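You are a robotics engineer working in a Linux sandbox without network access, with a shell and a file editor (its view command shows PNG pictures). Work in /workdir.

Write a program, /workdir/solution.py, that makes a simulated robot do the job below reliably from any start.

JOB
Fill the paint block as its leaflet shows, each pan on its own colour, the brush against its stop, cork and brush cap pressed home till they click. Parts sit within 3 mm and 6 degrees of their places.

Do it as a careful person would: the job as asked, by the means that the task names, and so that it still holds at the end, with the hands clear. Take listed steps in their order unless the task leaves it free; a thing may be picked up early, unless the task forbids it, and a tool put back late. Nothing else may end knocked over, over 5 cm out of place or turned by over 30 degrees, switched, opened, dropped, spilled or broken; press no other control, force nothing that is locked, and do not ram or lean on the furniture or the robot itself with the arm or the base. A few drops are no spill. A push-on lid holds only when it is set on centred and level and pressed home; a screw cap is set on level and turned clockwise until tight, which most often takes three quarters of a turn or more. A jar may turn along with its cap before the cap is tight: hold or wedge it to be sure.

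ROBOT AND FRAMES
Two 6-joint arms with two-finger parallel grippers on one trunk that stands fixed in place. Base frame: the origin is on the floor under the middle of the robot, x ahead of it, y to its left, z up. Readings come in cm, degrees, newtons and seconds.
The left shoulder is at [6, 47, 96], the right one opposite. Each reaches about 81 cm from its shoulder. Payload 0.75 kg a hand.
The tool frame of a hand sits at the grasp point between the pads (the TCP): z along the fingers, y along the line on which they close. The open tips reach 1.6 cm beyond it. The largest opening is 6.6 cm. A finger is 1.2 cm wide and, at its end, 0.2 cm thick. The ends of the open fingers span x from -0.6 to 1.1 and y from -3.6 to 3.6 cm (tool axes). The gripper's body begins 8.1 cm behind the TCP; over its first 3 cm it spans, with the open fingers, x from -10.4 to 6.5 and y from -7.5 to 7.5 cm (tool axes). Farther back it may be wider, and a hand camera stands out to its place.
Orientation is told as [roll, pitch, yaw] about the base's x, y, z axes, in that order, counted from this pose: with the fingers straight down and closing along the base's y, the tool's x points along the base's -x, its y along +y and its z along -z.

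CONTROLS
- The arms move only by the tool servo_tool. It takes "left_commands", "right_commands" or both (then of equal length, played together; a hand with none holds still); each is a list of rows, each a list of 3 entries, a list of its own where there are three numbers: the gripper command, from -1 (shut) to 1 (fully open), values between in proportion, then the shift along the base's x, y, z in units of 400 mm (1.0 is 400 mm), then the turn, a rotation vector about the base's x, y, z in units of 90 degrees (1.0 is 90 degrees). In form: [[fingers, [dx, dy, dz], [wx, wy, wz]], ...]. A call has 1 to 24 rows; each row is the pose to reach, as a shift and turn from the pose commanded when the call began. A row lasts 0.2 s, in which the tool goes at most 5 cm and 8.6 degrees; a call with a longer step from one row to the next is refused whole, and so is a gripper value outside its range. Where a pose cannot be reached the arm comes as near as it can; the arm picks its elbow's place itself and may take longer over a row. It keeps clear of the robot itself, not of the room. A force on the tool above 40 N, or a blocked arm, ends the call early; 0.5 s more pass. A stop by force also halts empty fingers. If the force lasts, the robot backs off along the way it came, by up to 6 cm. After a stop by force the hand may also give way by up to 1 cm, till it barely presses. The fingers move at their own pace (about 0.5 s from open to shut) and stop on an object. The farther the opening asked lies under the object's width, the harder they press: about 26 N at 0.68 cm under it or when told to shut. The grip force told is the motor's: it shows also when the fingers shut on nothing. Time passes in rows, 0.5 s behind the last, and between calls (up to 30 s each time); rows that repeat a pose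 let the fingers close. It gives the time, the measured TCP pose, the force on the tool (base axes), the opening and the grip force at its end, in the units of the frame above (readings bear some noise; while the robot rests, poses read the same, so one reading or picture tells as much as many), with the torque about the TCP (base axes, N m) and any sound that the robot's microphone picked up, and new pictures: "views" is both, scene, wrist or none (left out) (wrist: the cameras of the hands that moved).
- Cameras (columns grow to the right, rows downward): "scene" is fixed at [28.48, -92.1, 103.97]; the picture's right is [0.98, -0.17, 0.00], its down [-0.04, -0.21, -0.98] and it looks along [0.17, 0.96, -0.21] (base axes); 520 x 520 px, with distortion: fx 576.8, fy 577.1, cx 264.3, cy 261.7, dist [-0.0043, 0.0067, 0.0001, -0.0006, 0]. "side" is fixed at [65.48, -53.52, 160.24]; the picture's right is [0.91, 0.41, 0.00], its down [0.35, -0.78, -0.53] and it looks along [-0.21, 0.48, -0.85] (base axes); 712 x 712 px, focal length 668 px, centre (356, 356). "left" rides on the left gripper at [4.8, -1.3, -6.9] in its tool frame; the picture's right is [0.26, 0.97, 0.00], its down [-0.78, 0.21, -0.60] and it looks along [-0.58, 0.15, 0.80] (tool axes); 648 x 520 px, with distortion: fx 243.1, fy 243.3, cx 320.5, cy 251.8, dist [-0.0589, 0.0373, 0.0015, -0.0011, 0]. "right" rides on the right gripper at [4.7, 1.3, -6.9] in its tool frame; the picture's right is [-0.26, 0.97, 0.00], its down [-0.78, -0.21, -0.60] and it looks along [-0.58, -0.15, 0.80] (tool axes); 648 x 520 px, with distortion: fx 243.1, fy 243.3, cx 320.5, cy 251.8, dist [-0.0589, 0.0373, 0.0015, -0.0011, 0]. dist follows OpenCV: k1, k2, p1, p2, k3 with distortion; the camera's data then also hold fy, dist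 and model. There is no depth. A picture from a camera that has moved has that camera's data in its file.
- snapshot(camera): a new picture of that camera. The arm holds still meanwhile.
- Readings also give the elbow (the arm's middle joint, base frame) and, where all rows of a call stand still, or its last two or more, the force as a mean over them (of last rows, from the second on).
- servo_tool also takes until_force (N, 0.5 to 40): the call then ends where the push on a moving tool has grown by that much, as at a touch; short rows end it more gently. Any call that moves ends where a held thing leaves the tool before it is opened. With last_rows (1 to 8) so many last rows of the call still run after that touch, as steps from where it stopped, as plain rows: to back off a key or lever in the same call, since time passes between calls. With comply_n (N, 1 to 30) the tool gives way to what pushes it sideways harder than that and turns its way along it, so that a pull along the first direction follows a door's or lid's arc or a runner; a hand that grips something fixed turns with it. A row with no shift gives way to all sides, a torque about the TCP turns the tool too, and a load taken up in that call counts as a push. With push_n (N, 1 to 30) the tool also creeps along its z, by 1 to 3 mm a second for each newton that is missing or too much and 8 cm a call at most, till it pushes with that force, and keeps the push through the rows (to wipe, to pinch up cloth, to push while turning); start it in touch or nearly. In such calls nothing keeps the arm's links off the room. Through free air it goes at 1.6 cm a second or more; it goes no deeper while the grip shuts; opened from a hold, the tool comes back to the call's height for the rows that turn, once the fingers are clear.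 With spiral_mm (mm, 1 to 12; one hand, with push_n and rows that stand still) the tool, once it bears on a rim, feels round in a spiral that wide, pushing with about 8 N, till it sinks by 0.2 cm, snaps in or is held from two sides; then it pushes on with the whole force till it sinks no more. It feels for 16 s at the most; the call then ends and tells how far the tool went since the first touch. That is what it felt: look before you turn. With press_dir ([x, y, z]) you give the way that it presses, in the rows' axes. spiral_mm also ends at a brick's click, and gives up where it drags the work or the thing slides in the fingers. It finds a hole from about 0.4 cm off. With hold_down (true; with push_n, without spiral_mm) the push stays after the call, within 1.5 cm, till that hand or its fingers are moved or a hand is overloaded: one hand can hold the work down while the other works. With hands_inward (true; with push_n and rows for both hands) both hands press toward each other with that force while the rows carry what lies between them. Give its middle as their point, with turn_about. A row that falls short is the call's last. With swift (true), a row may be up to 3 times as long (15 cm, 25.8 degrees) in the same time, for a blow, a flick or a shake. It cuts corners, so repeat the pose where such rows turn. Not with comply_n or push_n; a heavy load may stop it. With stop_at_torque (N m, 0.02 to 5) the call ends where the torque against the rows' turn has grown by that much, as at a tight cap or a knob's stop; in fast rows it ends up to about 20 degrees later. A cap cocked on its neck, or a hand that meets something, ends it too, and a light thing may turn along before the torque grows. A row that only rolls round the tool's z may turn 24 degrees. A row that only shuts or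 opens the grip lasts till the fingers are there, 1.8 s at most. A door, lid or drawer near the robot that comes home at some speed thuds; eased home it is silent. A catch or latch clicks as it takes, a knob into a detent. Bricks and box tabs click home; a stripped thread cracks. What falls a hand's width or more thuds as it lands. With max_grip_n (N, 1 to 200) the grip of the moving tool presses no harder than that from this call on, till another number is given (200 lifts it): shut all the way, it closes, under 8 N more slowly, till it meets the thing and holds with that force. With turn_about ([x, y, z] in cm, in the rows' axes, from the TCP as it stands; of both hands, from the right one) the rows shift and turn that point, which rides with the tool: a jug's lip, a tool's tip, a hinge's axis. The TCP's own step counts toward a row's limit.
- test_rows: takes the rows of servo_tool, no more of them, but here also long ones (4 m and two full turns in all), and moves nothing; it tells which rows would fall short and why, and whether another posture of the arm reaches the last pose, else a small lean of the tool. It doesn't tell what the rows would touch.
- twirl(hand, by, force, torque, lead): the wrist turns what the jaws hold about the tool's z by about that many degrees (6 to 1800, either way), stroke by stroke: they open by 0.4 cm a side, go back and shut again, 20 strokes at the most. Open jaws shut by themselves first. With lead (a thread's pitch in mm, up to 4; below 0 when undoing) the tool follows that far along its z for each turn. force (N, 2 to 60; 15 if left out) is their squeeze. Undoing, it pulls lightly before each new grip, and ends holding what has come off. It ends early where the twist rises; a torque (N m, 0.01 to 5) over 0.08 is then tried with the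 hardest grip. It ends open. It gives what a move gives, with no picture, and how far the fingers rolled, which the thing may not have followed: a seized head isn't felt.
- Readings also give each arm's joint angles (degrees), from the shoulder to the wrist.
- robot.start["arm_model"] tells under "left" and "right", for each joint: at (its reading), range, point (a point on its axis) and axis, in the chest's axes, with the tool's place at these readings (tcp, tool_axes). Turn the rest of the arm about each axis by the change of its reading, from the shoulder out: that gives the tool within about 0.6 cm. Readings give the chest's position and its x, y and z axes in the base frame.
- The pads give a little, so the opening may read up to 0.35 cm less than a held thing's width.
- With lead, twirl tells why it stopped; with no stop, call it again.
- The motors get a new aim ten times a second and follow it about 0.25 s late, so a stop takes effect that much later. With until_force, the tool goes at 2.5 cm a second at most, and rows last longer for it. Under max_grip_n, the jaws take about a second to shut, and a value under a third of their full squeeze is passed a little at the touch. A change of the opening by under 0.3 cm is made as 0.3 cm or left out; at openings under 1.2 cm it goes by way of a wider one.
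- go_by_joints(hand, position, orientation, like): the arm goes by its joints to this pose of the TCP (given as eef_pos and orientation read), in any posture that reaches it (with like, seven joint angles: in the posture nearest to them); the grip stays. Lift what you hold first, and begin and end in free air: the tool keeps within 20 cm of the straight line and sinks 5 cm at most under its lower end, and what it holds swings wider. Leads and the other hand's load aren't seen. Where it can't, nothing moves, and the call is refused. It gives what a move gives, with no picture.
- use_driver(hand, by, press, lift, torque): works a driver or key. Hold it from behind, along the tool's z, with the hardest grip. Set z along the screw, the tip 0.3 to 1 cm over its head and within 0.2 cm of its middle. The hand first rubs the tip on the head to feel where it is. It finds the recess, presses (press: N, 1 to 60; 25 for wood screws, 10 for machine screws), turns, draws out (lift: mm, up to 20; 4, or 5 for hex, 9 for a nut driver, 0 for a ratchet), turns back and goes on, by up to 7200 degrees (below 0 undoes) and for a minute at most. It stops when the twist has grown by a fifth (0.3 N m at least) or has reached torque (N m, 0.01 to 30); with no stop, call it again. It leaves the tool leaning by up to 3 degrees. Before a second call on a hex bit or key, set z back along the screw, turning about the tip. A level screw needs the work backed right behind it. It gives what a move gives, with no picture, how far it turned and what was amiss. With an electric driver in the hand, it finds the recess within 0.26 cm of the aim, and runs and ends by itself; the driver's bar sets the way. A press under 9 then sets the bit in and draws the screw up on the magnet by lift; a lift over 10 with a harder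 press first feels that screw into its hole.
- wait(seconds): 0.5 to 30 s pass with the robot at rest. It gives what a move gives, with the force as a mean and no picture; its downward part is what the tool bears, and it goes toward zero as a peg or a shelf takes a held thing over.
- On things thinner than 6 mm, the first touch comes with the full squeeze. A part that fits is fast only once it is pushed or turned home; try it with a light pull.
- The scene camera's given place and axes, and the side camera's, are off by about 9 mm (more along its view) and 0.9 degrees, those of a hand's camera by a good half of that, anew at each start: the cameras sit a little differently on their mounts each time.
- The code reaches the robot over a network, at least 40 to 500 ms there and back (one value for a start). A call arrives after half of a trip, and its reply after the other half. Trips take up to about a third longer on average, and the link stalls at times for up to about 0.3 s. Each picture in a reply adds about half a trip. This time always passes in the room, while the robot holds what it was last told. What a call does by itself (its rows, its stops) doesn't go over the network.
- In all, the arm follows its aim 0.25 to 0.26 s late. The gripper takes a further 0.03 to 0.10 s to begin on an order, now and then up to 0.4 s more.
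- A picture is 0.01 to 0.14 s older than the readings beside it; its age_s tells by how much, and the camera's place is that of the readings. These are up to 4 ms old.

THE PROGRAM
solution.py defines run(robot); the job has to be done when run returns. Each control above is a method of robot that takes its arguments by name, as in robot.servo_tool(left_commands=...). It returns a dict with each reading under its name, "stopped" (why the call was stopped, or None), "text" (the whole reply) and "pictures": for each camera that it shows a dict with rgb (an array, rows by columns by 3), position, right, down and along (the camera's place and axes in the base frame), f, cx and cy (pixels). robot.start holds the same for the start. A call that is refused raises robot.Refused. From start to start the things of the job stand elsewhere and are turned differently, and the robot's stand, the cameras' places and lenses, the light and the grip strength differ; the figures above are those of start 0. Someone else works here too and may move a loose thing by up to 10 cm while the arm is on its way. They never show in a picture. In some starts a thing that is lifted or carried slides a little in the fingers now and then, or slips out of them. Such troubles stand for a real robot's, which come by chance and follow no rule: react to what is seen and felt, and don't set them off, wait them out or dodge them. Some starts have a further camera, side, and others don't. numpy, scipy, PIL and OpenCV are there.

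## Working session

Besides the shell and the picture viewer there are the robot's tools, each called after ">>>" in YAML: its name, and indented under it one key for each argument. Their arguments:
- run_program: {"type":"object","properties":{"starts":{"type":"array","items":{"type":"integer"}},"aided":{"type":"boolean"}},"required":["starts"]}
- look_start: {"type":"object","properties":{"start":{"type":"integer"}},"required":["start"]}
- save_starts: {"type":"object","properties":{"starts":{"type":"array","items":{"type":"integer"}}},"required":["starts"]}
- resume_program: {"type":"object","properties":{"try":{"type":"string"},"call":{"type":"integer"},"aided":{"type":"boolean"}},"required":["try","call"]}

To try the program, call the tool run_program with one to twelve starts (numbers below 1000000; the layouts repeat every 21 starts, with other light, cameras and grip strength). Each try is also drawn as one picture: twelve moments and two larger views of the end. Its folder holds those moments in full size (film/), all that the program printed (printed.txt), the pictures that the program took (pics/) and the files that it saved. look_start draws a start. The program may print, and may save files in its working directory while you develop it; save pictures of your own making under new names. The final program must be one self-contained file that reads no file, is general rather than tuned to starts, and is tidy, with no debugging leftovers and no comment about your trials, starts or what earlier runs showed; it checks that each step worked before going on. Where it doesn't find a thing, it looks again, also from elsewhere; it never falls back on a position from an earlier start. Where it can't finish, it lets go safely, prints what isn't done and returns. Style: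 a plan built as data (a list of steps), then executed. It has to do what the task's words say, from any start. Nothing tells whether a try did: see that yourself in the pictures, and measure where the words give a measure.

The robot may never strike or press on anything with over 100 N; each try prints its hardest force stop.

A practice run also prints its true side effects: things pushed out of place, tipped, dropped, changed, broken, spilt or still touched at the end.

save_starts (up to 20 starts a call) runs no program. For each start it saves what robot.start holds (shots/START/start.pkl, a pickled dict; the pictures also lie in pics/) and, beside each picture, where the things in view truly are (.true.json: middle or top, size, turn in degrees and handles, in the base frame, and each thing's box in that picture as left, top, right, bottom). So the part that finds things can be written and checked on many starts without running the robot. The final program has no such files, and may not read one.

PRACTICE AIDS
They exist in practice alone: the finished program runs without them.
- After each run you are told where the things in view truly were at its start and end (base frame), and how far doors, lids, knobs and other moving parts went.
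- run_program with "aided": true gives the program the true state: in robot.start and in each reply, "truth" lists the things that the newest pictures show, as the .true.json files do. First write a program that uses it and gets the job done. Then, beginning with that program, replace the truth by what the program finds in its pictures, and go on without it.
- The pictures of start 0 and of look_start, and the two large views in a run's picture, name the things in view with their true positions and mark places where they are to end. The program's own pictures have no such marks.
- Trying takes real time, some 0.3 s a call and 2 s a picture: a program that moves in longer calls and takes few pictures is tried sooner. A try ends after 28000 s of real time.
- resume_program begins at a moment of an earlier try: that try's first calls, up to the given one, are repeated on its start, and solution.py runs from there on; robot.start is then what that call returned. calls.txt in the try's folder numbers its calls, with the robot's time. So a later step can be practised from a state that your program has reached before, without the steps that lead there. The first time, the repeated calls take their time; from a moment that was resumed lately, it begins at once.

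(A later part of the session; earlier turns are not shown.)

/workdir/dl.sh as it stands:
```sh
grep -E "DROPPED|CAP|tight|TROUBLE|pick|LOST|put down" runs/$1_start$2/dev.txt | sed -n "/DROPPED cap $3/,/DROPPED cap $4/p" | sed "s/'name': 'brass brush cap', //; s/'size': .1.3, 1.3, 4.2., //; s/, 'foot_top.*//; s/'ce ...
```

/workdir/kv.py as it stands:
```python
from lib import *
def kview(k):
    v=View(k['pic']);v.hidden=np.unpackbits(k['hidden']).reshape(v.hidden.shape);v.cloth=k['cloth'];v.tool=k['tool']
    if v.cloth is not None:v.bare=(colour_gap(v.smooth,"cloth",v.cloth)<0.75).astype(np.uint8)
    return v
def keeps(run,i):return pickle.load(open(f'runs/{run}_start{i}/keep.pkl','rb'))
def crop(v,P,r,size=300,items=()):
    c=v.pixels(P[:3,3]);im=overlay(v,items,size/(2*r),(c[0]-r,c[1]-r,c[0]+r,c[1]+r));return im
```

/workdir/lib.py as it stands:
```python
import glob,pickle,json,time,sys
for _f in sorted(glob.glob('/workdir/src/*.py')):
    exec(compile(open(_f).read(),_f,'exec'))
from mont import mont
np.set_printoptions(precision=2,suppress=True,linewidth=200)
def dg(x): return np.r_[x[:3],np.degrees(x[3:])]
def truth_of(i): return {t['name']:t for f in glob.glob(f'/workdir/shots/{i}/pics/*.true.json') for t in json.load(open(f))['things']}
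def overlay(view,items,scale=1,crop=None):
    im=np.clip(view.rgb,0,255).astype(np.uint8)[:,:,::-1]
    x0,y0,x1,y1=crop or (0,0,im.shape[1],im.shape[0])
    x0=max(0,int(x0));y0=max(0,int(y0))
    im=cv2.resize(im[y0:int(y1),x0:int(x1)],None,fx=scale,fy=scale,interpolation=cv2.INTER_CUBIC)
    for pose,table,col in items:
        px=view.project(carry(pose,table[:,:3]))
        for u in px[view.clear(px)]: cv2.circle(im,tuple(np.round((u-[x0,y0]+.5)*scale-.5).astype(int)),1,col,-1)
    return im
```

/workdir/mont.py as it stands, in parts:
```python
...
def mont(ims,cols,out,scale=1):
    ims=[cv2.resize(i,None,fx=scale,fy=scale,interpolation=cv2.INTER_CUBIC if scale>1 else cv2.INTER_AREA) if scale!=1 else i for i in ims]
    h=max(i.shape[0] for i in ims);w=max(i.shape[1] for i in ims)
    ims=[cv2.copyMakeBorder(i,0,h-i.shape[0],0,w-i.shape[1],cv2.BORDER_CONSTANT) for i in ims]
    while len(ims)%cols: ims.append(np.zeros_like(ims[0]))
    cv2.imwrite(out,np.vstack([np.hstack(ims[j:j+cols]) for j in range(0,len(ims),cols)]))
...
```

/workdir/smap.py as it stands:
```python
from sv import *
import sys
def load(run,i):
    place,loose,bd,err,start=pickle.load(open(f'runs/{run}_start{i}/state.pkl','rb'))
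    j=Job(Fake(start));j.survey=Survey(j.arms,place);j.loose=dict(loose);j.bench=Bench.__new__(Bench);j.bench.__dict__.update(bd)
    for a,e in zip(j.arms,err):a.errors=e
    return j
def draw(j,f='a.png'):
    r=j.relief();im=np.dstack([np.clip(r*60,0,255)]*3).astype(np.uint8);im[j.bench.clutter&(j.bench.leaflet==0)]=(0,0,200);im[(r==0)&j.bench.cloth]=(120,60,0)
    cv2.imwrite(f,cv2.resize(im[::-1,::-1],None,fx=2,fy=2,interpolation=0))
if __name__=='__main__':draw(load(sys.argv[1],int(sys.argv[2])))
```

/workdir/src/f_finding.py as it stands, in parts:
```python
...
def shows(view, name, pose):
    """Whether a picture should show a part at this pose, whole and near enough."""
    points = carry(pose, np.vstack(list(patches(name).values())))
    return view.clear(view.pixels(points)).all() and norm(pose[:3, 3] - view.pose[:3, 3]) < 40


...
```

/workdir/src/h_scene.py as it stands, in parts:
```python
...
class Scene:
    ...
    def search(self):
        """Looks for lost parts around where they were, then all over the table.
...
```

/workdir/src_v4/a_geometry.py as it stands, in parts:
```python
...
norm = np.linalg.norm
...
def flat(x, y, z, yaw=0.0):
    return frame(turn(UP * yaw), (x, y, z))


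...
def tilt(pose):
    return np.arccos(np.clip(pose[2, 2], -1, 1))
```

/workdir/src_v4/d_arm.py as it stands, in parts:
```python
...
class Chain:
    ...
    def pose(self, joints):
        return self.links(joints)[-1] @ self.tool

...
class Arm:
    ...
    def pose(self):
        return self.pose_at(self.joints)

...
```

>>> run_program:
  starts: [0,1,2,3,4,5,6,7,8,9]
  aided: true

```text
start 0: the program ran to its end; ended at 1784 s after 529 calls; force stops 0; side effects: none; picture: runs/033_start0/film.png
truly, at the start (base frame, cm): paint block middle [55.0, -7.1, 75.3], turned -98.0 degrees; yellow paint pan middle [53.0, 24.3, 74.8], turned 145.0 degrees; orange paint pan middle [52.5, 17.6, 74.8], turned -84.0 degrees; red paint pan middle [39.5, -6.5, 74.8], turned 55.0 degrees; pink paint pan middle [62.1, 12.1, 74.8], turned -113.0 degrees; purple paint pan middle [40.6, 25.5, 74.8], turned -78.0 degrees; blue paint pan middle [60.5, 17.3, 74.8], turned 82.0 degrees; green paint pan middle [55.3, 8.4, 74.8], turned -90.0 degrees; brown paint pan middle [40.7, 12.9, 74.8], turned -21.0 degrees; black paint pan middle [42.4, 19.0, 74.8], turned -140.0 degrees; teal water pot middle [50.3, -43.4, 76.1], turned 66.0 degrees; white mixing dish middle [58.3, -32.1, 74.9], turned 167.0 degrees; pocket brush middle [40.9, -18.4, 75.2], turned -4.0 degrees; cork stopper middle [39.7, -30.3, 75.1], turned -80.0 degrees; brass brush cap middle [52.0, -22.1, 74.6], turned -27.0 degrees; brush rest middle [41.1, -16.9, 74.6], turned -94.0 degrees
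truly, at the end (base frame, cm): paint block middle [45.5, 2.2, 75.3], turned -100.0 degrees; yellow paint pan middle [53.0, 24.3, 74.8], turned 145.0 degrees; orange paint pan middle [52.5, 17.6, 74.8], turned -84.0 degrees; red paint pan middle [46.2, -23.2, 74.8], turned 45.0 degrees; pink paint pan middle [62.1, 12.1, 74.8], turned -113.0 degrees; purple paint pan middle [40.6, 25.5, 74.8], turned -78.0 degrees; blue paint pan middle [46.5, 0.5, 75.7], turned 83.0 degrees; green paint pan middle [58.6, 24.3, 74.8], turned -76.0 degrees; brown paint pan middle [42.8, 5.6, 75.7], turned -23.0 degrees; black paint pan middle [42.1, 1.2, 75.7], turned -154.0 degrees; teal water pot middle [50.3, -43.4, 76.1], turned 66.0 degrees; white mixing dish middle [42.8, -4.0, 75.8], turned -159.0 degrees; pocket brush middle [39.0, 3.7, 76.2], turned -10.0 degrees; cork stopper middle [39.7, -30.3, 75.1], turned -80.0 degrees; brass brush cap middle [38.2, -1.1, 76.2], turned 170.0 degrees; iris leaf quill middle [28.2, 44.3, 75.2], turned 0.0 degrees
drop 0
drop 0: let go
drop 1
drop 1: let go
drop 2
drop 2: let go
drop 3
drop 3: let go
drop 4
drop 4: let go
lead the cap over the bristles: the cap can't be taken in a way that serves
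the paint block is filled

start 1: the program ran to its end; ended at 846 s after 277 calls; force stops 0; side effects: none; picture: runs/033_start1/film.png
truly, at the start (base frame, cm): paint block middle [56.9, 0.5, 75.3], turned -91.0 degrees; yellow paint pan middle [55.4, 24.9, 74.8], turned 116.0 degrees; orange paint pan middle [58.1, 34.0, 74.8], turned -97.0 degrees; red paint pan middle [49.5, 24.0, 74.8], turned 52.0 degrees; pink paint pan middle [60.8, 17.5, 74.8], turned -88.0 degrees; purple paint pan middle [41.8, 34.5, 74.8], turned 74.0 degrees; blue paint pan middle [67.2, 28.4, 74.8], turned -102.0 degrees; green paint pan middle [39.3, 9.0, 74.8], turned -91.0 degrees; brown paint pan middle [43.4, 15.4, 74.8], turned 12.0 degrees; black paint pan middle [46.9, 32.5, 74.8], turned -91.0 degrees; teal water pot middle [63.7, -16.7, 76.1], turned 148.0 degrees; white mixing dish middle [68.2, -27.0, 74.9], turned -29.0 degrees; pocket brush middle [42.3, -16.7, 75.2], turned -14.0 degrees; cork stopper middle [43.3, -28.5, 75.1], turned 99.0 degrees; brass brush cap middle [51.5, -15.0, 74.6], turned 65.0 degrees; brush rest middle [42.7, -15.2, 74.6], turned -104.0 degrees
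truly, at the end (base frame, cm): paint block middle [45.6, 2.7, 75.3], turned -91.0 degrees; yellow paint pan middle [55.4, 24.9, 74.8], turned 116.0 degrees; orange paint pan middle [58.1, 34.0, 74.8], turned -97.0 degrees; red paint pan middle [49.5, 24.0, 74.8], turned 52.0 degrees; pink paint pan middle [60.8, 17.5, 74.8], turned -88.0 degrees; purple paint pan middle [41.8, 34.5, 74.8], turned 74.0 degrees; blue paint pan middle [46.7, 1.1, 75.7], turned -135.0 degrees; green paint pan middle [40.0, 19.7, 74.8], turned -80.0 degrees; brown paint pan middle [42.4, 5.6, 75.7], turned 42.0 degrees; black paint pan middle [42.3, 1.2, 75.7], turned -124.0 degrees; teal water pot middle [63.7, -16.7, 76.1], turned 148.0 degrees; white mixing dish middle [43.9, -3.9, 75.8], turned -10.0 degrees; pocket brush middle [38.9, 3.2, 76.2], turned -2.0 degrees; cork stopper middle [43.3, -28.5, 75.1], turned 99.0 degrees; brass brush cap middle [38.7, -1.6, 76.2], turned -2.0 degrees; iris leaf quill middle [28.2, 54.4, 75.2], turned 0.0 degrees
drop 0
drop 0: let go
drop 1: the right arm stopped: stopped in row 21 (right hand): the held thing left the tool; the commanded pose is now the measured one
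drop 1
drop 1: let go
drop 2
drop 2: let go
drop 3: the right arm stopped: stopped in row 9 (right hand): the held thing left the tool; the commanded pose is now the measured one
drop 3: the right arm stopped: stopped in row 5 (right hand): the held thing left the tool; the commanded pose is now the measured one
drop 3
drop 3: let go
drop 4
drop 4: let go
the paint block is filled

start 2: the program ran to its end; ended at 864 s after 311 calls; force stops 0; side effects: brush rest tipped; brush rest on the floor; picture: runs/033_start2/film.png
truly, at the start (base frame, cm): paint block middle [54.9, 2.8, 75.3], turned -97.0 degrees; yellow paint pan middle [64.8, 24.2, 74.8], turned -123.0 degrees; orange paint pan middle [58.7, 31.1, 74.8], turned -81.0 degrees; red paint pan middle [59.4, 16.9, 74.8], turned -11.0 degrees; pink paint pan middle [64.6, 17.5, 74.8], turned -90.0 degrees; purple paint pan middle [40.1, 30.2, 74.8], turned -93.0 degrees; blue paint pan middle [53.2, 27.2, 74.8], turned -100.0 degrees; green paint pan middle [52.2, 17.9, 74.8], turned -171.0 degrees; brown paint pan middle [39.8, 14.4, 74.8], turned -54.0 degrees; black paint pan middle [40.6, 21.2, 74.8], turned 78.0 degrees; teal water pot middle [41.2, 4.5, 76.1], turned -1.0 degrees; white mixing dish middle [54.1, -17.2, 74.9], turned -109.0 degrees; pocket brush middle [45.2, -17.3, 75.2], turned 28.0 degrees; cork stopper middle [60.9, -28.6, 75.1], turned 19.0 degrees; brass brush cap middle [43.7, -28.1, 74.6], turned -133.0 degrees; brush rest middle [44.6, -16.0, 74.6], turned -62.0 degrees
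truly, at the end (base frame, cm): paint block middle [45.9, 1.5, 75.3], turned -98.0 degrees; yellow paint pan middle [64.8, 24.2, 74.8], turned -123.0 degrees; orange paint pan middle [58.7, 31.1, 74.8], turned -81.0 degrees; red paint pan middle [59.4, 16.9, 74.8], turned -11.0 degrees; pink paint pan middle [64.6, 17.5, 74.8], turned -90.0 degrees; purple paint pan middle [40.1, 30.2, 74.8], turned -93.0 degrees; blue paint pan middle [46.9, -0.2, 75.7], turned -128.0 degrees; green paint pan middle [52.2, 17.9, 74.8], turned -171.0 degrees; brown paint pan middle [43.1, 4.8, 75.7], turned -51.0 degrees; black paint pan middle [42.5, 0.4, 75.7], turned 59.0 degrees; teal water pot middle [40.1, -22.7, 76.1], turned -22.0 degrees; white mixing dish middle [43.4, -4.7, 75.8], turned -84.0 degrees; pocket brush middle [39.4, 2.8, 76.2], turned -8.0 degrees; cork stopper middle [60.9, -28.6, 75.1], turned 19.0 degrees; brass brush cap middle [38.7, -2.0, 76.2], turned -8.0 degrees; flax quill middle [32.2, 54.3, 75.2], turned 180.0 degrees
drop 0
drop 0: let go
drop 1
drop 1: let go
drop 2
drop 2: let go
drop 3: the fingers can't get at the cap
drop 3: the cap is not between the fingers
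drop 3
drop 3: let go
drop 4: the cap is not between the fingers
drop 4
drop 4: let go
the paint block is filled

start 3: the program ran to its end; ended at 889 s after 312 calls; force stops 0; side effects: brush rest on the floor; picture: runs/033_start3/film.png
truly, at the start (base frame, cm): paint block middle [58.6, 0.7, 75.3], turned -89.0 degrees; yellow paint pan middle [59.8, 15.7, 74.8], turned -81.0 degrees; orange paint pan middle [70.7, 32.8, 74.8], turned 2.0 degrees; red paint pan middle [46.3, 17.6, 74.8], turned -179.0 degrees; pink paint pan middle [64.5, 24.1, 74.8], turned -60.0 degrees; purple paint pan middle [51.2, 26.4, 74.8], turned -25.0 degrees; blue paint pan middle [45.9, 27.1, 74.8], turned -108.0 degrees; green paint pan middle [44.8, 11.4, 74.8], turned -71.0 degrees; brown paint pan middle [41.1, 22.3, 74.8], turned 85.0 degrees; black paint pan middle [51.2, 35.9, 74.8], turned 8.0 degrees; teal water pot middle [43.3, 4.9, 76.1], turned 142.0 degrees; white mixing dish middle [47.4, -30.8, 74.9], turned 108.0 degrees; pocket brush middle [42.0, -18.1, 75.2], turned 12.0 degrees; cork stopper middle [61.5, -31.4, 75.1], turned 61.0 degrees; brass brush cap middle [57.1, -16.9, 74.6], turned -35.0 degrees; brush rest middle [41.7, -16.6, 74.6], turned -78.0 degrees
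truly, at the end (base frame, cm): paint block middle [45.7, 0.8, 75.3], turned -90.0 degrees; yellow paint pan middle [59.8, 15.7, 74.8], turned -81.0 degrees; orange paint pan middle [70.7, 32.8, 74.8], turned 2.0 degrees; red paint pan middle [46.3, 17.6, 74.8], turned -179.0 degrees; pink paint pan middle [64.5, 24.1, 74.8], turned -60.0 degrees; purple paint pan middle [51.2, 26.4, 74.8], turned -25.0 degrees; blue paint pan middle [46.9, -0.7, 75.7], turned -132.0 degrees; green paint pan middle [51.7, 18.7, 74.8], turned -51.0 degrees; brown paint pan middle [42.5, 3.7, 75.7], turned 69.0 degrees; black paint pan middle [42.6, -0.7, 75.7], turned -51.0 degrees; teal water pot middle [39.2, 12.9, 76.1], turned 138.0 degrees; white mixing dish middle [44.2, -5.7, 75.8], turned 143.0 degrees; pocket brush middle [39.0, 1.1, 76.2], turned 0.0 degrees; cork stopper middle [61.5, -31.4, 75.1], turned 61.0 degrees; brass brush cap middle [39.0, -3.7, 76.2], turned 0.0 degrees; flax quill middle [32.2, 54.4, 75.2], turned 180.0 degrees
drop 0
drop 0: let go
drop 1
drop 1: let go
drop 2
drop 2: let go
drop 3: the cap is not between the fingers
drop 3: the cap is not between the fingers
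drop 3
drop 3: let go
drop 4: the right arm stopped: stopped in row 7 (right hand): the held thing left the tool; the commanded pose is now the measured one
drop 4: the fingers can't get at the cap
drop 4: the cap is not between the fingers
drop 4
drop 4: let go
the paint block is filled

start 4: the program ran to its end; ended at 1283 s after 417 calls; force stops 0; side effects: brush rest on the floor; picture: runs/033_start4/film.png
truly, at the start (base frame, cm): paint block middle [58.5, 3.7, 75.3], turned -87.0 degrees; yellow paint pan middle [63.5, 23.6, 74.8], turned 157.0 degrees; orange paint pan middle [62.1, 31.2, 74.8], turned -144.0 degrees; red paint pan middle [43.9, 15.6, 74.8], turned -120.0 degrees; pink paint pan middle [63.4, 18.0, 74.8], turned -171.0 degrees; purple paint pan middle [46.9, 21.5, 74.8], turned -95.0 degrees; blue paint pan middle [57.8, 24.5, 74.8], turned -110.0 degrees; green paint pan middle [52.1, 20.0, 74.8], turned -77.0 degrees; brown paint pan middle [44.7, 34.6, 74.8], turned -112.0 degrees; black paint pan middle [44.9, 26.9, 74.8], turned -88.0 degrees; teal water pot middle [59.5, -13.2, 76.1], turned -162.0 degrees; white mixing dish middle [43.0, 0.8, 74.9], turned 124.0 degrees; pocket brush middle [49.3, -14.7, 75.2], turned 25.0 degrees; cork stopper middle [63.8, -23.6, 75.1], turned -171.0 degrees; brass brush cap middle [40.6, -27.3, 74.6], turned 156.0 degrees; brush rest middle [48.7, -13.3, 74.6], turned -65.0 degrees
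truly, at the end (base frame, cm): paint block middle [45.6, 4.8, 75.3], turned -88.0 degrees; yellow paint pan middle [63.5, 23.6, 74.8], turned 157.0 degrees; orange paint pan middle [62.1, 31.2, 74.8], turned -144.0 degrees; red paint pan middle [42.2, 18.6, 74.8], turned -118.0 degrees; pink paint pan middle [63.4, 18.0, 74.8], turned -171.0 degrees; purple paint pan middle [46.9, 21.5, 74.8], turned -95.0 degrees; blue paint pan middle [46.8, 3.3, 75.7], turned -134.0 degrees; green paint pan middle [52.1, 20.0, 74.8], turned -77.0 degrees; brown paint pan middle [42.2, 7.6, 75.7], turned -143.0 degrees; black paint pan middle [42.4, 3.2, 75.7], turned -113.0 degrees; teal water pot middle [59.5, -13.2, 76.1], turned -162.0 degrees; white mixing dish middle [44.2, -1.7, 75.8], turned 130.0 degrees; pocket brush middle [38.8, 4.9, 76.2], turned 2.0 degrees; cork stopper middle [63.8, -23.6, 75.1], turned -171.0 degrees; brass brush cap middle [38.9, 0.0, 76.2], turned 2.0 degrees; iris leaf quill middle [28.2, 54.3, 75.2], turned 0.0 degrees
draw the block near: the block has moved
drop 0
drop 0: let go
drop 1
drop 1: let go
drop 2
drop 2: let go
drop 3
drop 3: let go
drop 4
drop 4: let go
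lead the cap over the bristles: the fingers can't get at the cap
lead the cap over the bristles: the cap is not between the fingers
the paint block is filled

start 5: the program ran to its end; ended at 3184 s after 1009 calls; force stops 0; side effects: none; picture: runs/033_start5/film.png
truly, at the start (base frame, cm): paint block middle [59.5, -2.5, 75.3], turned -89.0 degrees; yellow paint pan middle [59.3, 22.0, 74.8], turned -91.0 degrees; orange paint pan middle [72.4, 27.2, 74.8], turned -58.0 degrees; red paint pan middle [41.8, -1.6, 74.8], turned -8.0 degrees; pink paint pan middle [61.0, 13.3, 74.8], turned -91.0 degrees; purple paint pan middle [40.5, 23.2, 74.8], turned 104.0 degrees; blue paint pan middle [53.2, 19.7, 74.8], turned -150.0 degrees; green paint pan middle [53.6, 11.5, 74.8], turned -94.0 degrees; brown paint pan middle [43.1, 8.4, 74.8], turned -127.0 degrees; black paint pan middle [49.1, 29.0, 74.8], turned 35.0 degrees; teal water pot middle [41.5, -9.5, 76.1], turned -144.0 degrees; white mixing dish middle [54.6, -39.8, 74.9], turned -52.0 degrees; pocket brush middle [56.4, -27.8, 75.2], turned -2.0 degrees; cork stopper middle [71.5, -29.3, 75.1], turned -162.0 degrees; brass brush cap middle [44.5, -32.2, 74.6], turned -47.0 degrees; brush rest middle [56.6, -26.4, 74.6], turned -92.0 degrees
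truly, at the end (base frame, cm): paint block middle [46.0, -1.0, 75.3], turned -90.0 degrees; yellow paint pan middle [59.3, 22.0, 74.8], turned -91.0 degrees; orange paint pan middle [72.4, 27.2, 74.8], turned -58.0 degrees; red paint pan middle [47.7, -17.0, 74.8], turned -24.0 degrees; pink paint pan middle [61.0, 13.3, 74.8], turned -91.0 degrees; purple paint pan middle [40.5, 23.2, 74.8], turned 104.0 degrees; blue paint pan middle [47.2, -2.6, 75.7], turned -172.0 degrees; green paint pan middle [53.6, 11.5, 74.8], turned -94.0 degrees; brown paint pan middle [42.8, 1.9, 75.7], turned -133.0 degrees; black paint pan middle [42.8, -2.5, 75.7], turned 3.0 degrees; teal water pot middle [41.6, -17.2, 76.1], turned -151.0 degrees; white mixing dish middle [44.5, -7.5, 75.8], turned -19.0 degrees; pocket brush middle [39.5, -0.9, 76.2], turned 1.0 degrees; cork stopper middle [71.5, -29.3, 75.1], turned -162.0 degrees; brass brush cap middle [45.4, -11.8, 76.1], turned 138.0 degrees; iris leaf quill middle [28.2, 49.3, 75.2], turned 0.0 degrees
drop 0
drop 0: let go
drop 1
drop 1: let go
drop 2
drop 2: let go
drop 3
drop 3: let go
drop 4: the cap is not between the fingers
drop 4: the right arm stopped: stopped in row 5 (right hand): the held thing left the tool; the commanded pose is now the measured one
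drop 4: the cap can't be taken in a way that serves
drop 4: the cap can't be taken in a way that serves
drop 4: the cap can't be taken in a way that serves
drop 4: the cap can't be taken in a way that serves
not done: drop 4; not in place: red, orange, yellow, purple, pink, green, pot, cork, cap

start 6: the program ran to its end; ended at 791 s after 280 calls; force stops 0; side effects: none; picture: runs/033_start6/film.png
truly, at the start (base frame, cm): paint block middle [57.5, -6.6, 75.3], turned -92.0 degrees; yellow paint pan middle [50.8, 16.2, 74.8], turned -64.0 degrees; orange paint pan middle [58.6, 23.5, 74.8], turned -120.0 degrees; red paint pan middle [45.3, 15.8, 74.8], turned -175.0 degrees; pink paint pan middle [60.4, 7.5, 74.8], turned -96.0 degrees; purple paint pan middle [45.6, 25.5, 74.8], turned -51.0 degrees; blue paint pan middle [63.7, 17.2, 74.8], turned -69.0 degrees; green paint pan middle [42.7, 5.9, 74.8], turned -99.0 degrees; brown paint pan middle [37.7, 16.5, 74.8], turned -75.0 degrees; black paint pan middle [53.0, 24.6, 74.8], turned -21.0 degrees; teal water pot middle [66.2, -36.6, 76.1], turned -1.0 degrees; white mixing dish middle [40.7, -10.6, 74.9], turned 5.0 degrees; pocket brush middle [41.1, -23.1, 75.2], turned 9.0 degrees; cork stopper middle [53.8, -24.4, 75.1], turned 29.0 degrees; brass brush cap middle [46.1, -33.2, 74.6], turned -140.0 degrees; brush rest middle [40.9, -21.7, 74.6], turned -81.0 degrees
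truly, at the end (base frame, cm): paint block middle [45.8, 1.1, 75.3], turned -95.0 degrees; yellow paint pan middle [50.8, 16.2, 74.8], turned -64.0 degrees; orange paint pan middle [58.6, 23.5, 74.8], turned -120.0 degrees; red paint pan middle [45.3, 15.8, 74.8], turned -175.0 degrees; pink paint pan middle [60.4, 7.5, 74.8], turned -96.0 degrees; purple paint pan middle [45.6, 25.5, 74.8], turned -51.0 degrees; blue paint pan middle [46.9, -0.5, 75.7], turned -91.0 degrees; green paint pan middle [41.8, 20.2, 74.8], turned -87.0 degrees; brown paint pan middle [42.8, 4.2, 75.7], turned -80.0 degrees; black paint pan middle [42.5, -0.2, 75.7], turned -48.0 degrees; teal water pot middle [66.2, -36.6, 76.1], turned -1.0 degrees; white mixing dish middle [43.6, -5.4, 75.8], turned 15.0 degrees; pocket brush middle [39.2, 1.9, 76.2], turned -5.0 degrees; cork stopper middle [53.8, -24.4, 75.1], turned 29.0 degrees; brass brush cap middle [38.7, -2.9, 76.2], turned 175.0 degrees; iris leaf quill middle [28.2, 44.4, 75.2], turned 0.0 degrees
drop 0
drop 0: let go
drop 1
drop 1: let go
drop 2
drop 2: let go
drop 3
drop 3: let go
drop 4: the cap is not between the fingers
drop 4
drop 4: let go
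the paint block is filled

start 7: the program ran to its end; ended at 790 s after 298 calls; force stops 0; side effects: none; picture: runs/033_start7/film.png
truly, at the start (base frame, cm): paint block middle [58.7, -8.3, 75.3], turned -88.0 degrees; yellow paint pan middle [54.1, 14.6, 74.8], turned 52.0 degrees; orange paint pan middle [64.6, 18.4, 74.8], turned -153.0 degrees; red paint pan middle [38.7, 7.5, 74.8], turned -99.0 degrees; pink paint pan middle [58.3, 7.7, 74.8], turned -97.0 degrees; purple paint pan middle [42.4, 25.3, 74.8], turned -36.0 degrees; blue paint pan middle [65.3, 12.3, 74.8], turned -145.0 degrees; green paint pan middle [49.3, 5.8, 74.8], turned 170.0 degrees; brown paint pan middle [41.3, 15.2, 74.8], turned 133.0 degrees; black paint pan middle [46.7, 17.2, 74.8], turned -108.0 degrees; teal water pot middle [45.3, -16.0, 76.1], turned -71.0 degrees; white mixing dish middle [42.2, -4.2, 74.9], turned 63.0 degrees; pocket brush middle [41.1, -26.3, 75.2], turned 16.0 degrees; cork stopper middle [53.8, -42.1, 75.1], turned 69.0 degrees; brass brush cap middle [52.4, -29.2, 74.6], turned -10.0 degrees; brush rest middle [40.7, -24.9, 74.6], turned -74.0 degrees
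truly, at the end (base frame, cm): paint block middle [45.7, 1.6, 75.3], turned -90.0 degrees; yellow paint pan middle [54.1, 14.6, 74.8], turned 52.0 degrees; orange paint pan middle [64.6, 18.4, 74.8], turned -153.0 degrees; red paint pan middle [39.8, 20.3, 74.8], turned -86.0 degrees; pink paint pan middle [57.4, 18.9, 74.8], turned -89.0 degrees; purple paint pan middle [42.4, 25.3, 74.8], turned -36.0 degrees; blue paint pan middle [46.9, 0.1, 75.7], turned 176.0 degrees; green paint pan middle [51.8, 19.6, 74.8], turned -178.0 degrees; brown paint pan middle [42.4, 4.4, 75.7], turned 125.0 degrees; black paint pan middle [42.5, 0.0, 75.7], turned -124.0 degrees; teal water pot middle [45.3, -16.0, 76.1], turned -71.0 degrees; white mixing dish middle [44.2, -5.0, 75.8], turned 74.0 degrees; pocket brush middle [39.0, 1.9, 76.2], turned 0.0 degrees; cork stopper middle [53.8, -42.1, 75.1], turned 69.0 degrees; brass brush cap middle [39.0, -2.9, 76.2], turned 0.0 degrees; iris leaf quill middle [28.2, 44.3, 75.2], turned 0.0 degrees
seat the blue pan: the blue can't be put home as it is held
drop 0
drop 0: let go
drop 1
drop 1: let go
drop 2
drop 2: let go
drop 3
drop 3: let go
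drop 4
drop 4: let go
the paint block is filled

start 8: the program ran to its end; ended at 951 s after 318 calls; force stops 0; side effects: brush rest tipped; picture: runs/033_start8/film.png
truly, at the start (base frame, cm): paint block middle [58.5, -10.2, 75.3], turned -84.0 degrees; yellow paint pan middle [48.1, 16.0, 74.8], turned -96.0 degrees; orange paint pan middle [65.9, 22.9, 74.8], turned 114.0 degrees; red paint pan middle [41.2, 6.1, 74.8], turned -13.0 degrees; pink paint pan middle [64.6, 5.5, 74.8], turned -111.0 degrees; purple paint pan middle [42.5, 24.6, 74.8], turned -145.0 degrees; blue paint pan middle [62.7, 16.0, 74.8], turned -95.0 degrees; green paint pan middle [54.9, 7.1, 74.8], turned 83.0 degrees; brown paint pan middle [40.6, 16.4, 74.8], turned -75.0 degrees; black paint pan middle [57.6, 22.4, 74.8], turned -109.0 degrees; teal water pot middle [57.6, -32.7, 76.1], turned -96.0 degrees; white mixing dish middle [41.5, -1.3, 74.9], turned 10.0 degrees; pocket brush middle [45.1, -16.2, 75.2], turned 6.0 degrees; cork stopper middle [64.8, -39.9, 75.1], turned -114.0 degrees; brass brush cap middle [44.5, -30.6, 74.6], turned 0.0 degrees; brush rest middle [45.0, -14.7, 74.6], turned -84.0 degrees
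truly, at the end (base frame, cm): paint block middle [45.7, 2.8, 75.3], turned -85.0 degrees; yellow paint pan middle [48.1, 16.0, 74.8], turned -96.0 degrees; orange paint pan middle [65.9, 22.9, 74.8], turned 114.0 degrees; red paint pan middle [47.1, 21.5, 74.8], turned 4.0 degrees; pink paint pan middle [52.3, 23.1, 74.8], turned -93.0 degrees; purple paint pan middle [42.5, 24.6, 74.8], turned -145.0 degrees; blue paint pan middle [47.0, 1.4, 75.7], turned -115.0 degrees; green paint pan middle [54.7, 17.6, 74.8], turned 91.0 degrees; brown paint pan middle [42.2, 5.4, 75.7], turned -83.0 degrees; black paint pan middle [42.7, 1.0, 75.7], turned -122.0 degrees; teal water pot middle [57.6, -32.7, 76.1], turned -96.0 degrees; white mixing dish middle [44.7, -3.8, 75.8], turned 68.0 degrees; pocket brush middle [15.1, 5.6, 5.2], turned -144.0 degrees; cork stopper middle [64.8, -39.9, 75.1], turned -114.0 degrees; brass brush cap middle [35.5, -16.9, 74.6], turned 66.0 degrees; iris leaf quill middle [28.2, 44.3, 75.2], turned 0.0 degrees
seat the dish: the right arm stopped: stopped in row 11 (right hand): the held thing left the tool; the commanded pose is now the measured one
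drop 0
drop 0: let go
drop 1
drop 1: let go
drop 2
drop 2: let go
drop 3: the fingers can't get at the cap
drop 3: the cap is not between the fingers
drop 3: not in sight: cap
drop 3: not in sight: cap
drop 3: not in sight: cap
drop 3: not in sight: cap
not done: drop 3; not in place: red, orange, yellow, purple, pink, green, pot, cork, cap

start 9: the program ran to its end; ended at 818 s after 271 calls; force stops 0; side effects: none; picture: runs/033_start9/film.png
truly, at the start (base frame, cm): paint block middle [55.3, -6.7, 75.3], turned -84.0 degrees; yellow paint pan middle [45.7, 15.7, 74.8], turned -101.0 degrees; orange paint pan middle [63.1, 20.5, 74.8], turned -41.0 degrees; red paint pan middle [39.5, 7.5, 74.8], turned -23.0 degrees; pink paint pan middle [57.4, 9.5, 74.8], turned 32.0 degrees; purple paint pan middle [39.7, 24.7, 74.8], turned -23.0 degrees; blue paint pan middle [54.3, 17.2, 74.8], turned -139.0 degrees; green paint pan middle [51.4, 10.7, 74.8], turned -115.0 degrees; brown paint pan middle [44.8, 10.4, 74.8], turned 117.0 degrees; black paint pan middle [46.1, 25.8, 74.8], turned -114.0 degrees; teal water pot middle [46.3, -37.0, 76.1], turned 27.0 degrees; white mixing dish middle [40.9, -15.0, 74.9], turned -83.0 degrees; pocket brush middle [42.3, -25.2, 75.2], turned -28.0 degrees; cork stopper middle [57.4, -27.6, 75.1], turned 106.0 degrees; brass brush cap middle [63.7, -25.9, 74.6], turned -136.0 degrees; brush rest middle [43.1, -24.0, 74.6], turned -118.0 degrees
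truly, at the end (base frame, cm): paint block middle [45.9, -4.5, 75.3], turned -85.0 degrees; yellow paint pan middle [45.7, 15.7, 74.8], turned -101.0 degrees; orange paint pan middle [63.1, 20.5, 74.8], turned -41.0 degrees; red paint pan middle [39.5, 9.8, 74.8], turned -22.0 degrees; pink paint pan middle [57.4, 9.5, 74.8], turned 32.0 degrees; purple paint pan middle [39.7, 24.7, 74.8], turned -23.0 degrees; blue paint pan middle [47.2, -6.0, 75.7], turned -149.0 degrees; green paint pan middle [51.4, 10.7, 74.8], turned -115.0 degrees; brown paint pan middle [42.4, -2.0, 75.7], turned 85.0 degrees; black paint pan middle [42.8, -6.4, 75.7], turned -92.0 degrees; teal water pot middle [46.3, -37.0, 76.1], turned 27.0 degrees; white mixing dish middle [44.9, -11.1, 75.8], turned -77.0 degrees; pocket brush middle [39.1, -4.8, 76.2], turned 4.0 degrees; cork stopper middle [57.4, -27.6, 75.1], turned 106.0 degrees; brass brush cap middle [39.5, -9.6, 76.2], turned -175.0 degrees; iris leaf quill middle [28.2, 44.4, 75.2], turned 0.0 degrees
drop 0
drop 0: let go
drop 1
drop 1: let go
drop 2
drop 2: let go
drop 3: the right arm stopped: stopped in row 7 (right hand): the held thing left the tool; the commanded pose is now the measured one
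drop 3
drop 3: let go
drop 4
drop 4: let go
the paint block is filled
```

```bash
cd /workdir; for a in "2 2 4" "3 2 4"; do set -- $a; echo "== start $1"; sh dl.sh 033 $1 $2 $3 | cut -c1-170 | head -40; done
```

```text
== start 2
[145] DROPPED cap 2 6.9 -2.5 -5
[147] TROUBLE let go ['act', '_drop']
[152]    CAP [43.61 -5.35 75.87] yaw 81 pitch 0 in block [ 6.39 -1.3   0.27] TRUE [{[43.0, -5.8, 76.7], 'yaw': -176.0, 'tilt': 68
[152] TROUBLE the fingers can't get at the cap 'fetch', 'g', 'free_rod']
[154] pick cap right at [43.61 -5.35 75.87] lean 15 swerve 33
[155]    LOST cap
[155]    CAP [43.07 -5.82 76.4 ] yaw 52 pitch -12 in block [ 6.91 -1.68  0.8 ] TRUE [{[43.0, -5.8, 76.7], 'yaw': -176.0, 'tilt': 68
[155]    CAP [43.07 -5.82 76.4 ] yaw 52 pitch -12 in block [ 6.91 -1.68  0.8 ] TRUE [{[43.0, -5.8, 76.7], 'yaw': -176.0, 'tilt': 68
[155]    tight hold [ 0.    0.4  -0.25] span 4.2
[155]    picked False 5.18 
[155] pick cap right at [43.07 -5.82 76.4 ] lean 0 swerve 4
[156]    CAP [43.17 -5.69 76.34] yaw 56 pitch -15 in block [ 6.77 -1.6   0.74] TRUE [{[43.0, -5.8, 76.7], 'yaw': -176.0, 'tilt': 68
[159] TROUBLE the cap is not between the fingers 'fetch', 'g', 'free_rod', '_pick', 'pick', 'clasp']
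[162] pick cap right at [43.17 -5.69 76.34] lean 0 swerve 8
[163]    CAP [43.37 -5.85 76.62] yaw 78 pitch 23 in block [ 7.25 -1.64  1.02] TRUE [{[43.2, -5.8, 76.8], 'yaw': -165.0, 'tilt': 64
[163]    tight hold [ 0.    0.   -0.25] span 4.2
[163]    picked False 5.18 
[163] pick cap right at [43.37 -5.85 76.62] lean 30 swerve 31
[166]    CAP [43.5  -5.96 76.86] yaw 79 pitch 26 in block [ 7.33 -1.58  1.26] TRUE [{[43.2, -5.8, 76.8], 'yaw': -165.0, 'tilt': 64
[169]    tight hold [-0.5   0.   -0.35] span 1.3
[169]    picked True 1.17 [-0.02  0.    0.03  0.12 -0.07  0.31]
[174]    CAP [ 52.51 -15.04  74.68] yaw 80 pitch 0 in block [15.1   8.52 -0.92] TRUE [{[52.2, -14.9, 74.6], 'yaw': 170.0, 'tilt': 90
[174]    put down
[176]    CAP [ 52.46 -14.95  74.65] yaw 79 pitch 1 in block [14.93  8.56 -0.95] TRUE [{[52.2, -14.9, 74.6], 'yaw': 170.0, 'tilt': 90
[176] pick cap right at [ 52.46 -14.95  74.65] lean 0 swerve -135
[178]    CAP [ 52.49 -15.04  74.66] yaw -100 pitch 0 in block [15.02  8.61 -0.94] TRUE [{[52.2, -14.9, 74.6], 'yaw': 170.0, 'tilt': 90
[181]    picked True 1.18 [ 0.01  0.   -0.11  0.18 -0.04  0.09]
[182] DROPPED cap 3 8.6 -3.1 -21
[184] TROUBLE let go ['act', '_drop']
[197]    LOST red
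[197]    LOST orange
[197]    LOST yellow
[197]    LOST purple
[197]    LOST pink
[197]    LOST green
[197]    LOST cork
[197]    LOST pot
[197]    CAP [ 43.23 -13.74  74.65] yaw 27 pitch 0 in block [15.13 -0.83 -0.95] TRUE [{[35.3, -11.9, 74.6], 'yaw': 50.0, 'tilt': 89
[198]    CAP [ 43.18 -13.58  74.65] yaw 27 pitch 0 in block [14.97 -0.81 -0.95] TRUE [{[35.3, -11.9, 74.6], 'yaw': 50.0, 'tilt': 89
[198] pick cap right at [ 43.18 -13.58  74.65] lean 0 swerve 165
== start 3
[151] DROPPED cap 2 3.5 -4.9 -11
[153] TROUBLE let go ['act', '_drop']
[158]    CAP [40.64 -2.92 76.29] yaw -82 pitch -1 in block [ 3.51 -4.98  0.69] TRUE [{[40.8, -2.9, 76.2], 'yaw': 11.0, 'tilt': 90
[158] pick cap right at [40.64 -2.92 76.29] lean 0 swerve -134
[160]    CAP [40.7  -2.95 76.46] yaw -78 pitch 2 in block [ 3.59 -4.92  0.86] TRUE [{[40.8, -2.9, 76.2], 'yaw': 11.0, 'tilt': 90
[163] TROUBLE the cap is not between the fingers 'fetch', 'g', 'free_rod', '_pick', 'pick', 'clasp']
[166] pick cap right at [40.7  -2.95 76.46] lean 0 swerve -130
[168]    CAP [40.68 -2.92 76.36] yaw -80 pitch 1 in block [ 3.59 -4.9   0.76] TRUE [{[40.8, -2.9, 76.2], 'yaw': 11.0, 'tilt': 90
[171] TROUBLE the cap is not between the fingers 'fetch', 'g', 'free_rod', '_pick', 'pick', 'clasp']
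[174] pick cap right at [40.68 -2.92 76.36] lean 0 swerve -132
[176]    CAP [40.61 -2.18 76.39] yaw -76 pitch -1 in block [ 2.8  -4.98  0.79] TRUE [{[40.8, -2.1, 76.3], 'yaw': 14.0, 'tilt': 90
[179]    tight hold [0.  0.  0.2] span 4.2
[179]    picked True 4.12 [-0.03  0.   -0.03  0.18  0.09  0.25]
[186]    CAP [ 48.27 -14.22  74.69] yaw 38 pitch 0 in block [14.85  2.57 -0.91] TRUE [{[48.5, -14.1, 74.6], 'yaw': 128.0, 'tilt': 90
[186]    put down
[187]    CAP [ 48.32 -14.3   74.65] yaw 36 pitch 0 in block [14.92  2.61 -0.95] TRUE [{[48.5, -14.1, 74.6], 'yaw': 128.0, 'tilt': 90
[187] pick cap right at [ 48.32 -14.3   74.65] lean 0 swerve -1
[188]    CAP [ 48.35 -14.27  74.66] yaw 37 pitch 0 in block [14.89  2.6  -0.94] TRUE [{[48.5, -14.1, 74.6], 'yaw': 128.0, 'tilt': 90
[192]    picked True 1.19 [ 0.31  0.    0.34  0.2   0.56 -0.33]
[194] DROPPED cap 3 8.1 -5.1 -23
[196] TROUBLE let go ['act', '_drop']
[209]    LOST red
[209]    LOST orange
[209]    LOST yellow
[209]    LOST purple
[209]    LOST pink
[209]    LOST cork
[209]    LOST green
[209]    LOST pot
[209]    CAP [39.48 -6.91 76.28] yaw 77 pitch 1 in block [ 7.51 -6.19  0.68] TRUE [{[39.8, -6.8, 76.3], 'yaw': 167.0, 'tilt': 90
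[209] pick cap right at [39.48 -6.91 76.28] lean 0 swerve 27
[210]    CAP [39.52 -6.94 76.27] yaw 77 pitch -6 in block [ 7.57 -6.1   0.67] TRUE [{[39.8, -6.8, 76.3], 'yaw': 167.0, 'tilt': 90
[213]    tight hold [-1.5   0.   -0.35] span 1.3
[213]    picked True 1.22 [ 0.08  0.   -0.06 -0.27  0.03  0.14]
[214] TROUBLE the right arm stopped: stopped in row 7 (right hand): the held thing left the tool; the commanded pose is now the measured one 'fetch', 'g', 'free_rod', 'em
[219]    CAP [ 39.67 -13.04  74.66] yaw 111 pitch 0 in block [13.63 -6.05 -0.94] TRUE [{[39.7, -13.0, 75.4], 'yaw': -159.0, 'tilt': 113
[220]    LOST cap
[220]    CAP [ 41.99 -20.    74.68] yaw 12 pitch 0 in block [20.55 -3.75 -0.92] TRUE [{[39.7, -13.0, 75.4], 'yaw': -159.0, 'tilt': 113
[220]    CAP [ 41.99 -20.    74.68] yaw 12 pitch 0 in block [20.55 -3.75 -0.92] TRUE [{[39.7, -13.0, 75.4], 'yaw': -159.0, 'tilt': 113
[222]    CAP [ 41.73 -19.69  74.65] yaw 13 pitch 0 in block [20.26 -4.   -0.95] TRUE [{[39.7, -13.0, 75.4], 'yaw': -159.0, 'tilt': 113
```

```bash
cd /workdir; for i in 2 3 4 8 5 0; do echo "== start $i"; grep -E "CAP " runs/033_start$i/dev.txt | python -c "
import sys,re,numpy as np
last=None
for l in sys.stdin:
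    m=re.search(r'^\[(\d+)\] +CAP \[(.*?)\] yaw (\S+) pitch (\S+).*centre.: \[(.*?)\].*yaw.: (\S+), .tilt.: (\d+)',l)
    if m:
        p=np.array(m[2].split(),float);t=np.array(eval(m[5]))
        if np.linalg.norm(p-t)>1.2:
            k=tuple(p.round(0))
            if k!=last:print(m[1],p,m[3],m[4],'true',t,m[6],m[7])
            last=k
"; done
```

```text
== start 2
197 [ 43.23 -13.74  74.65] 27 0 true [ 35.3 -11.9  74.6] 50.0 89
== start 3
220 [ 41.99 -20.    74.68] 12 0 true [ 39.7 -13.   75.4] -159.0 113
== start 4
236 [41.92 -7.62 74.65] 159 -7 true [40.4 -7.  76.1] 41.0 180
260 [41.34 -6.31 75.72] 50 -34 true [40.4 -7.  76.1] 41.0 180
281 [41.94 -7.63 74.64] 158 -7 true [40.4 -7.  76.1] 41.0 180
289 [ 50.02 -16.36  74.65] 25 0 true [40.4 -7.  76.1] 41.0 180
294 [ 47.65 -11.01  74.65] 25 0 true [40.4 -7.  76.1] 41.0 180
296 [ 47.4  -10.87  74.65] 25 0 true [40.4 -7.  76.1] 41.0 180
298 [ 47.59 -10.88  74.65] -155 0 true [40.4 -7.  76.1] 41.0 180
335 [41.96 -7.6  74.65] 159 -8 true [40.4 -7.  76.1] 41.0 180
== start 8
203 [ 44.69 -18.25  74.64] 7 1 true [ 35.5 -16.9  74.6] 66.0 89
== start 5
212 [ 46.38 -13.17  74.64] 150 -4 true [ 45.3 -12.   76.1] 137.0 180
214 [ 45.27 -12.39  74.68] 144 0 true [ 45.3 -12.   76.1] 137.0 180
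248 [ 46.82 -13.28  74.69] 147 1 true [ 45.4 -11.8  76.1] 137.0 180
511 [ 45.6  -12.45  74.65] 144 -1 true [ 45.4 -11.8  76.1] 137.0 180
533 [ 46.94 -13.42  74.67] 148 -1 true [ 45.4 -11.8  76.1] 137.0 180
554 [ 46.31 -13.    74.67] 145 0 true [ 45.4 -11.8  76.1] 137.0 180
576 [ 46.97 -13.38  74.68] 149 -2 true [ 45.4 -11.8  76.1] 137.0 180
599 [ 45.5  -12.4   74.63] 144 0 true [ 45.4 -11.8  76.1] 137.0 180
623 [ 46.72 -13.28  74.69] 148 1 true [ 45.4 -11.8  76.1] 138.0 180
== start 0
263 [41.41 -9.02 74.61] 152 -10 true [39.6 -7.9 76.1] -35.0 180
```

```bash
cd /workdir; sed -n '/DROPPED cap 2/,$p' runs/033_start8/dev.txt | grep -vE "seated\?|block (left|right)|^\[[0-9]+\] == (look|draw|seat|lay|drop [01])|recognise|\] block|feel" | sed "s/'name': 'brass brush cap', //; s/'size': .1.3, 1.3, 4.2., //; s/, 'foot_top.*//; s/'centre': //; s/\['act', '_drop', //" | cut -c1-180 | grep -v "CAP lost" | head -60
cat > y10.py <<'E'
from smap import *
from kv import kview,keeps,crop
run=sys.argv[1];ims=[]
for a in sys.argv[2:]:
    i,n,x,y,z=map(float,a.split(':'))
    ks=[k for k in keeps(run,int(i)) if k['tag']=='search' and k['n']==n];T=flat(x,y,z)
    vs=sorted([kview(k) for k in ks],key=lambda v:norm(v.pose[:3,3]-T[:3,3]))
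    vs=[v for v in vs if shows(v,'cap',T)][:2]
    print(a,len(ks),len(vs))
    ims+=[crop(v,T,60,300) for v in vs]
mont(ims,5,'a.png')
E
python y10.py 033 2:197:43.2:-13.7:74.6 2:197:35.3:-11.9:74.6 3:219:39.7:-13:75.4 3:220:42:-20:74.6 4:236:40.4:-7:76.1 4:289:50:-16.4:74.6 8:203:44.7:-18.2:74.6 8:203:35.5:-16.9:74.6 5:212:45.3:-12:76.1 0:263:39.6:-7.9:76.1
```

```text
[192] DROPPED cap 2 10.1 -6.1 21
[194] TROUBLE let go ['act', '_drop']
[194] == make safe t 47
[197]    FOUND BLOCK [45.59  2.56 -1.49]
[197] == drop 2 t 47
[197] == drop 3 t 47
[203]    CAP [ 44.69 -18.25  74.64] yaw 7 pitch 1 in block [20.67 -2.64 -0.96] TRUE [{[35.5, -16.9, 74.6], 'yaw': 66.0, 'tilt': 89
[204]    sight cap 0.54 0.34 [ 44.66 -17.81  74.65] [-0.03  0.44  0.01  0.12 -0.83 -0.43]
[204]    CAP [ 44.66 -17.81  74.65] yaw 6 pitch 0 in block [20.27 -2.84 -0.95] TRUE [{[35.5, -16.9, 74.6], 'yaw': 66.0, 'tilt': 89
[204]    mouth False [100.73  78.96  51.58] [194.81 155.3  102.17] [ 44.66 -17.81  74.65] 6.163728283394323
[204] TROUBLE the fingers can't get at the cap 'fetch', 'set_aside', 'g', 'free_rod']
[204] == make safe t 50
[206]    FOUND BLOCK [45.57  2.56 -1.49]
[206] == drop 2 t 51
[206] == drop 3 t 51
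[206] pick cap right at [ 44.66 -17.81  74.65] lean 0 swerve 149
[208]    sight cap 0.56 0.36 [ 45.01 -17.9   74.66] [ 0.35 -0.08  0.01 -0.    0.03 -0.32]
[208]    CAP [ 45.01 -17.9   74.66] yaw -174 pitch 0 in block [20.34 -2.27 -0.94] TRUE [{[35.5, -16.9, 74.6], 'yaw': 66.0, 'tilt': 89
[211] TROUBLE the cap is not between the fingers 'fetch', '_pick', 'pick', 'clasp']
[211] == make safe t 51
[216]    FOUND BLOCK [45.61  2.62 -1.49]
[216] == drop 2 t 52
[216] == drop 3 t 52
[216] pick cap right at [ 45.01 -17.9   74.66] lean 0 swerve 149
[217]    note ['heard: thud, thud'] None
[218]    LOST cap
[218]    picked False 2.89 
[239] TROUBLE not in sight: cap 'fetch', 'find_lost', 'search']
[239] == make safe t 61
[241]    FOUND BLOCK [45.57  2.57 -1.49]
[251]    LOST orange
[251]    LOST yellow
[251]    LOST purple
[251]    LOST pot
[251]    LOST cork
[251]    LOST red
[251]    LOST green
[251]    LOST pink
[251] == drop 2 t 70
[251] == drop 3 t 70
[271] TROUBLE not in sight: cap 'fetch', 'find_lost', 'search']
[271] == make safe t 78
[273]    FOUND BLOCK [45.58  2.58 -1.49]
[273] == drop 2 t 79
[273] == drop 3 t 79
[293] TROUBLE not in sight: cap 'fetch', 'find_lost', 'search']
[293] == make safe t 87
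[295]    FOUND BLOCK [45.57  2.56 -1.49]
[295] == drop 2 t 87
[295] == drop 3 t 87
[315] TROUBLE not in sight: cap 'fetch', 'find_lost', 'search']
[315] == make safe t 96
[317]    FOUND BLOCK [45.58  2.58 -1.49]
[317] == withdraw t 96
[318] end block [ 45.58   2.58 -85.22]
2:197:43.2:-13.7:74.6 8 2
2:197:35.3:-11.9:74.6 8 1
3:219:39.7:-13:75.4 2 2
3:220:42:-20:74.6 1 1
4:236:40.4:-7:76.1 4 2
4:289:50:-16.4:74.6 4 2
8:203:44.7:-18.2:74.6 4 2
8:203:35.5:-16.9:74.6 4 1
5:212:45.3:-12:76.1 4 2
0:263:39.6:-7.9:76.1 4 2
```

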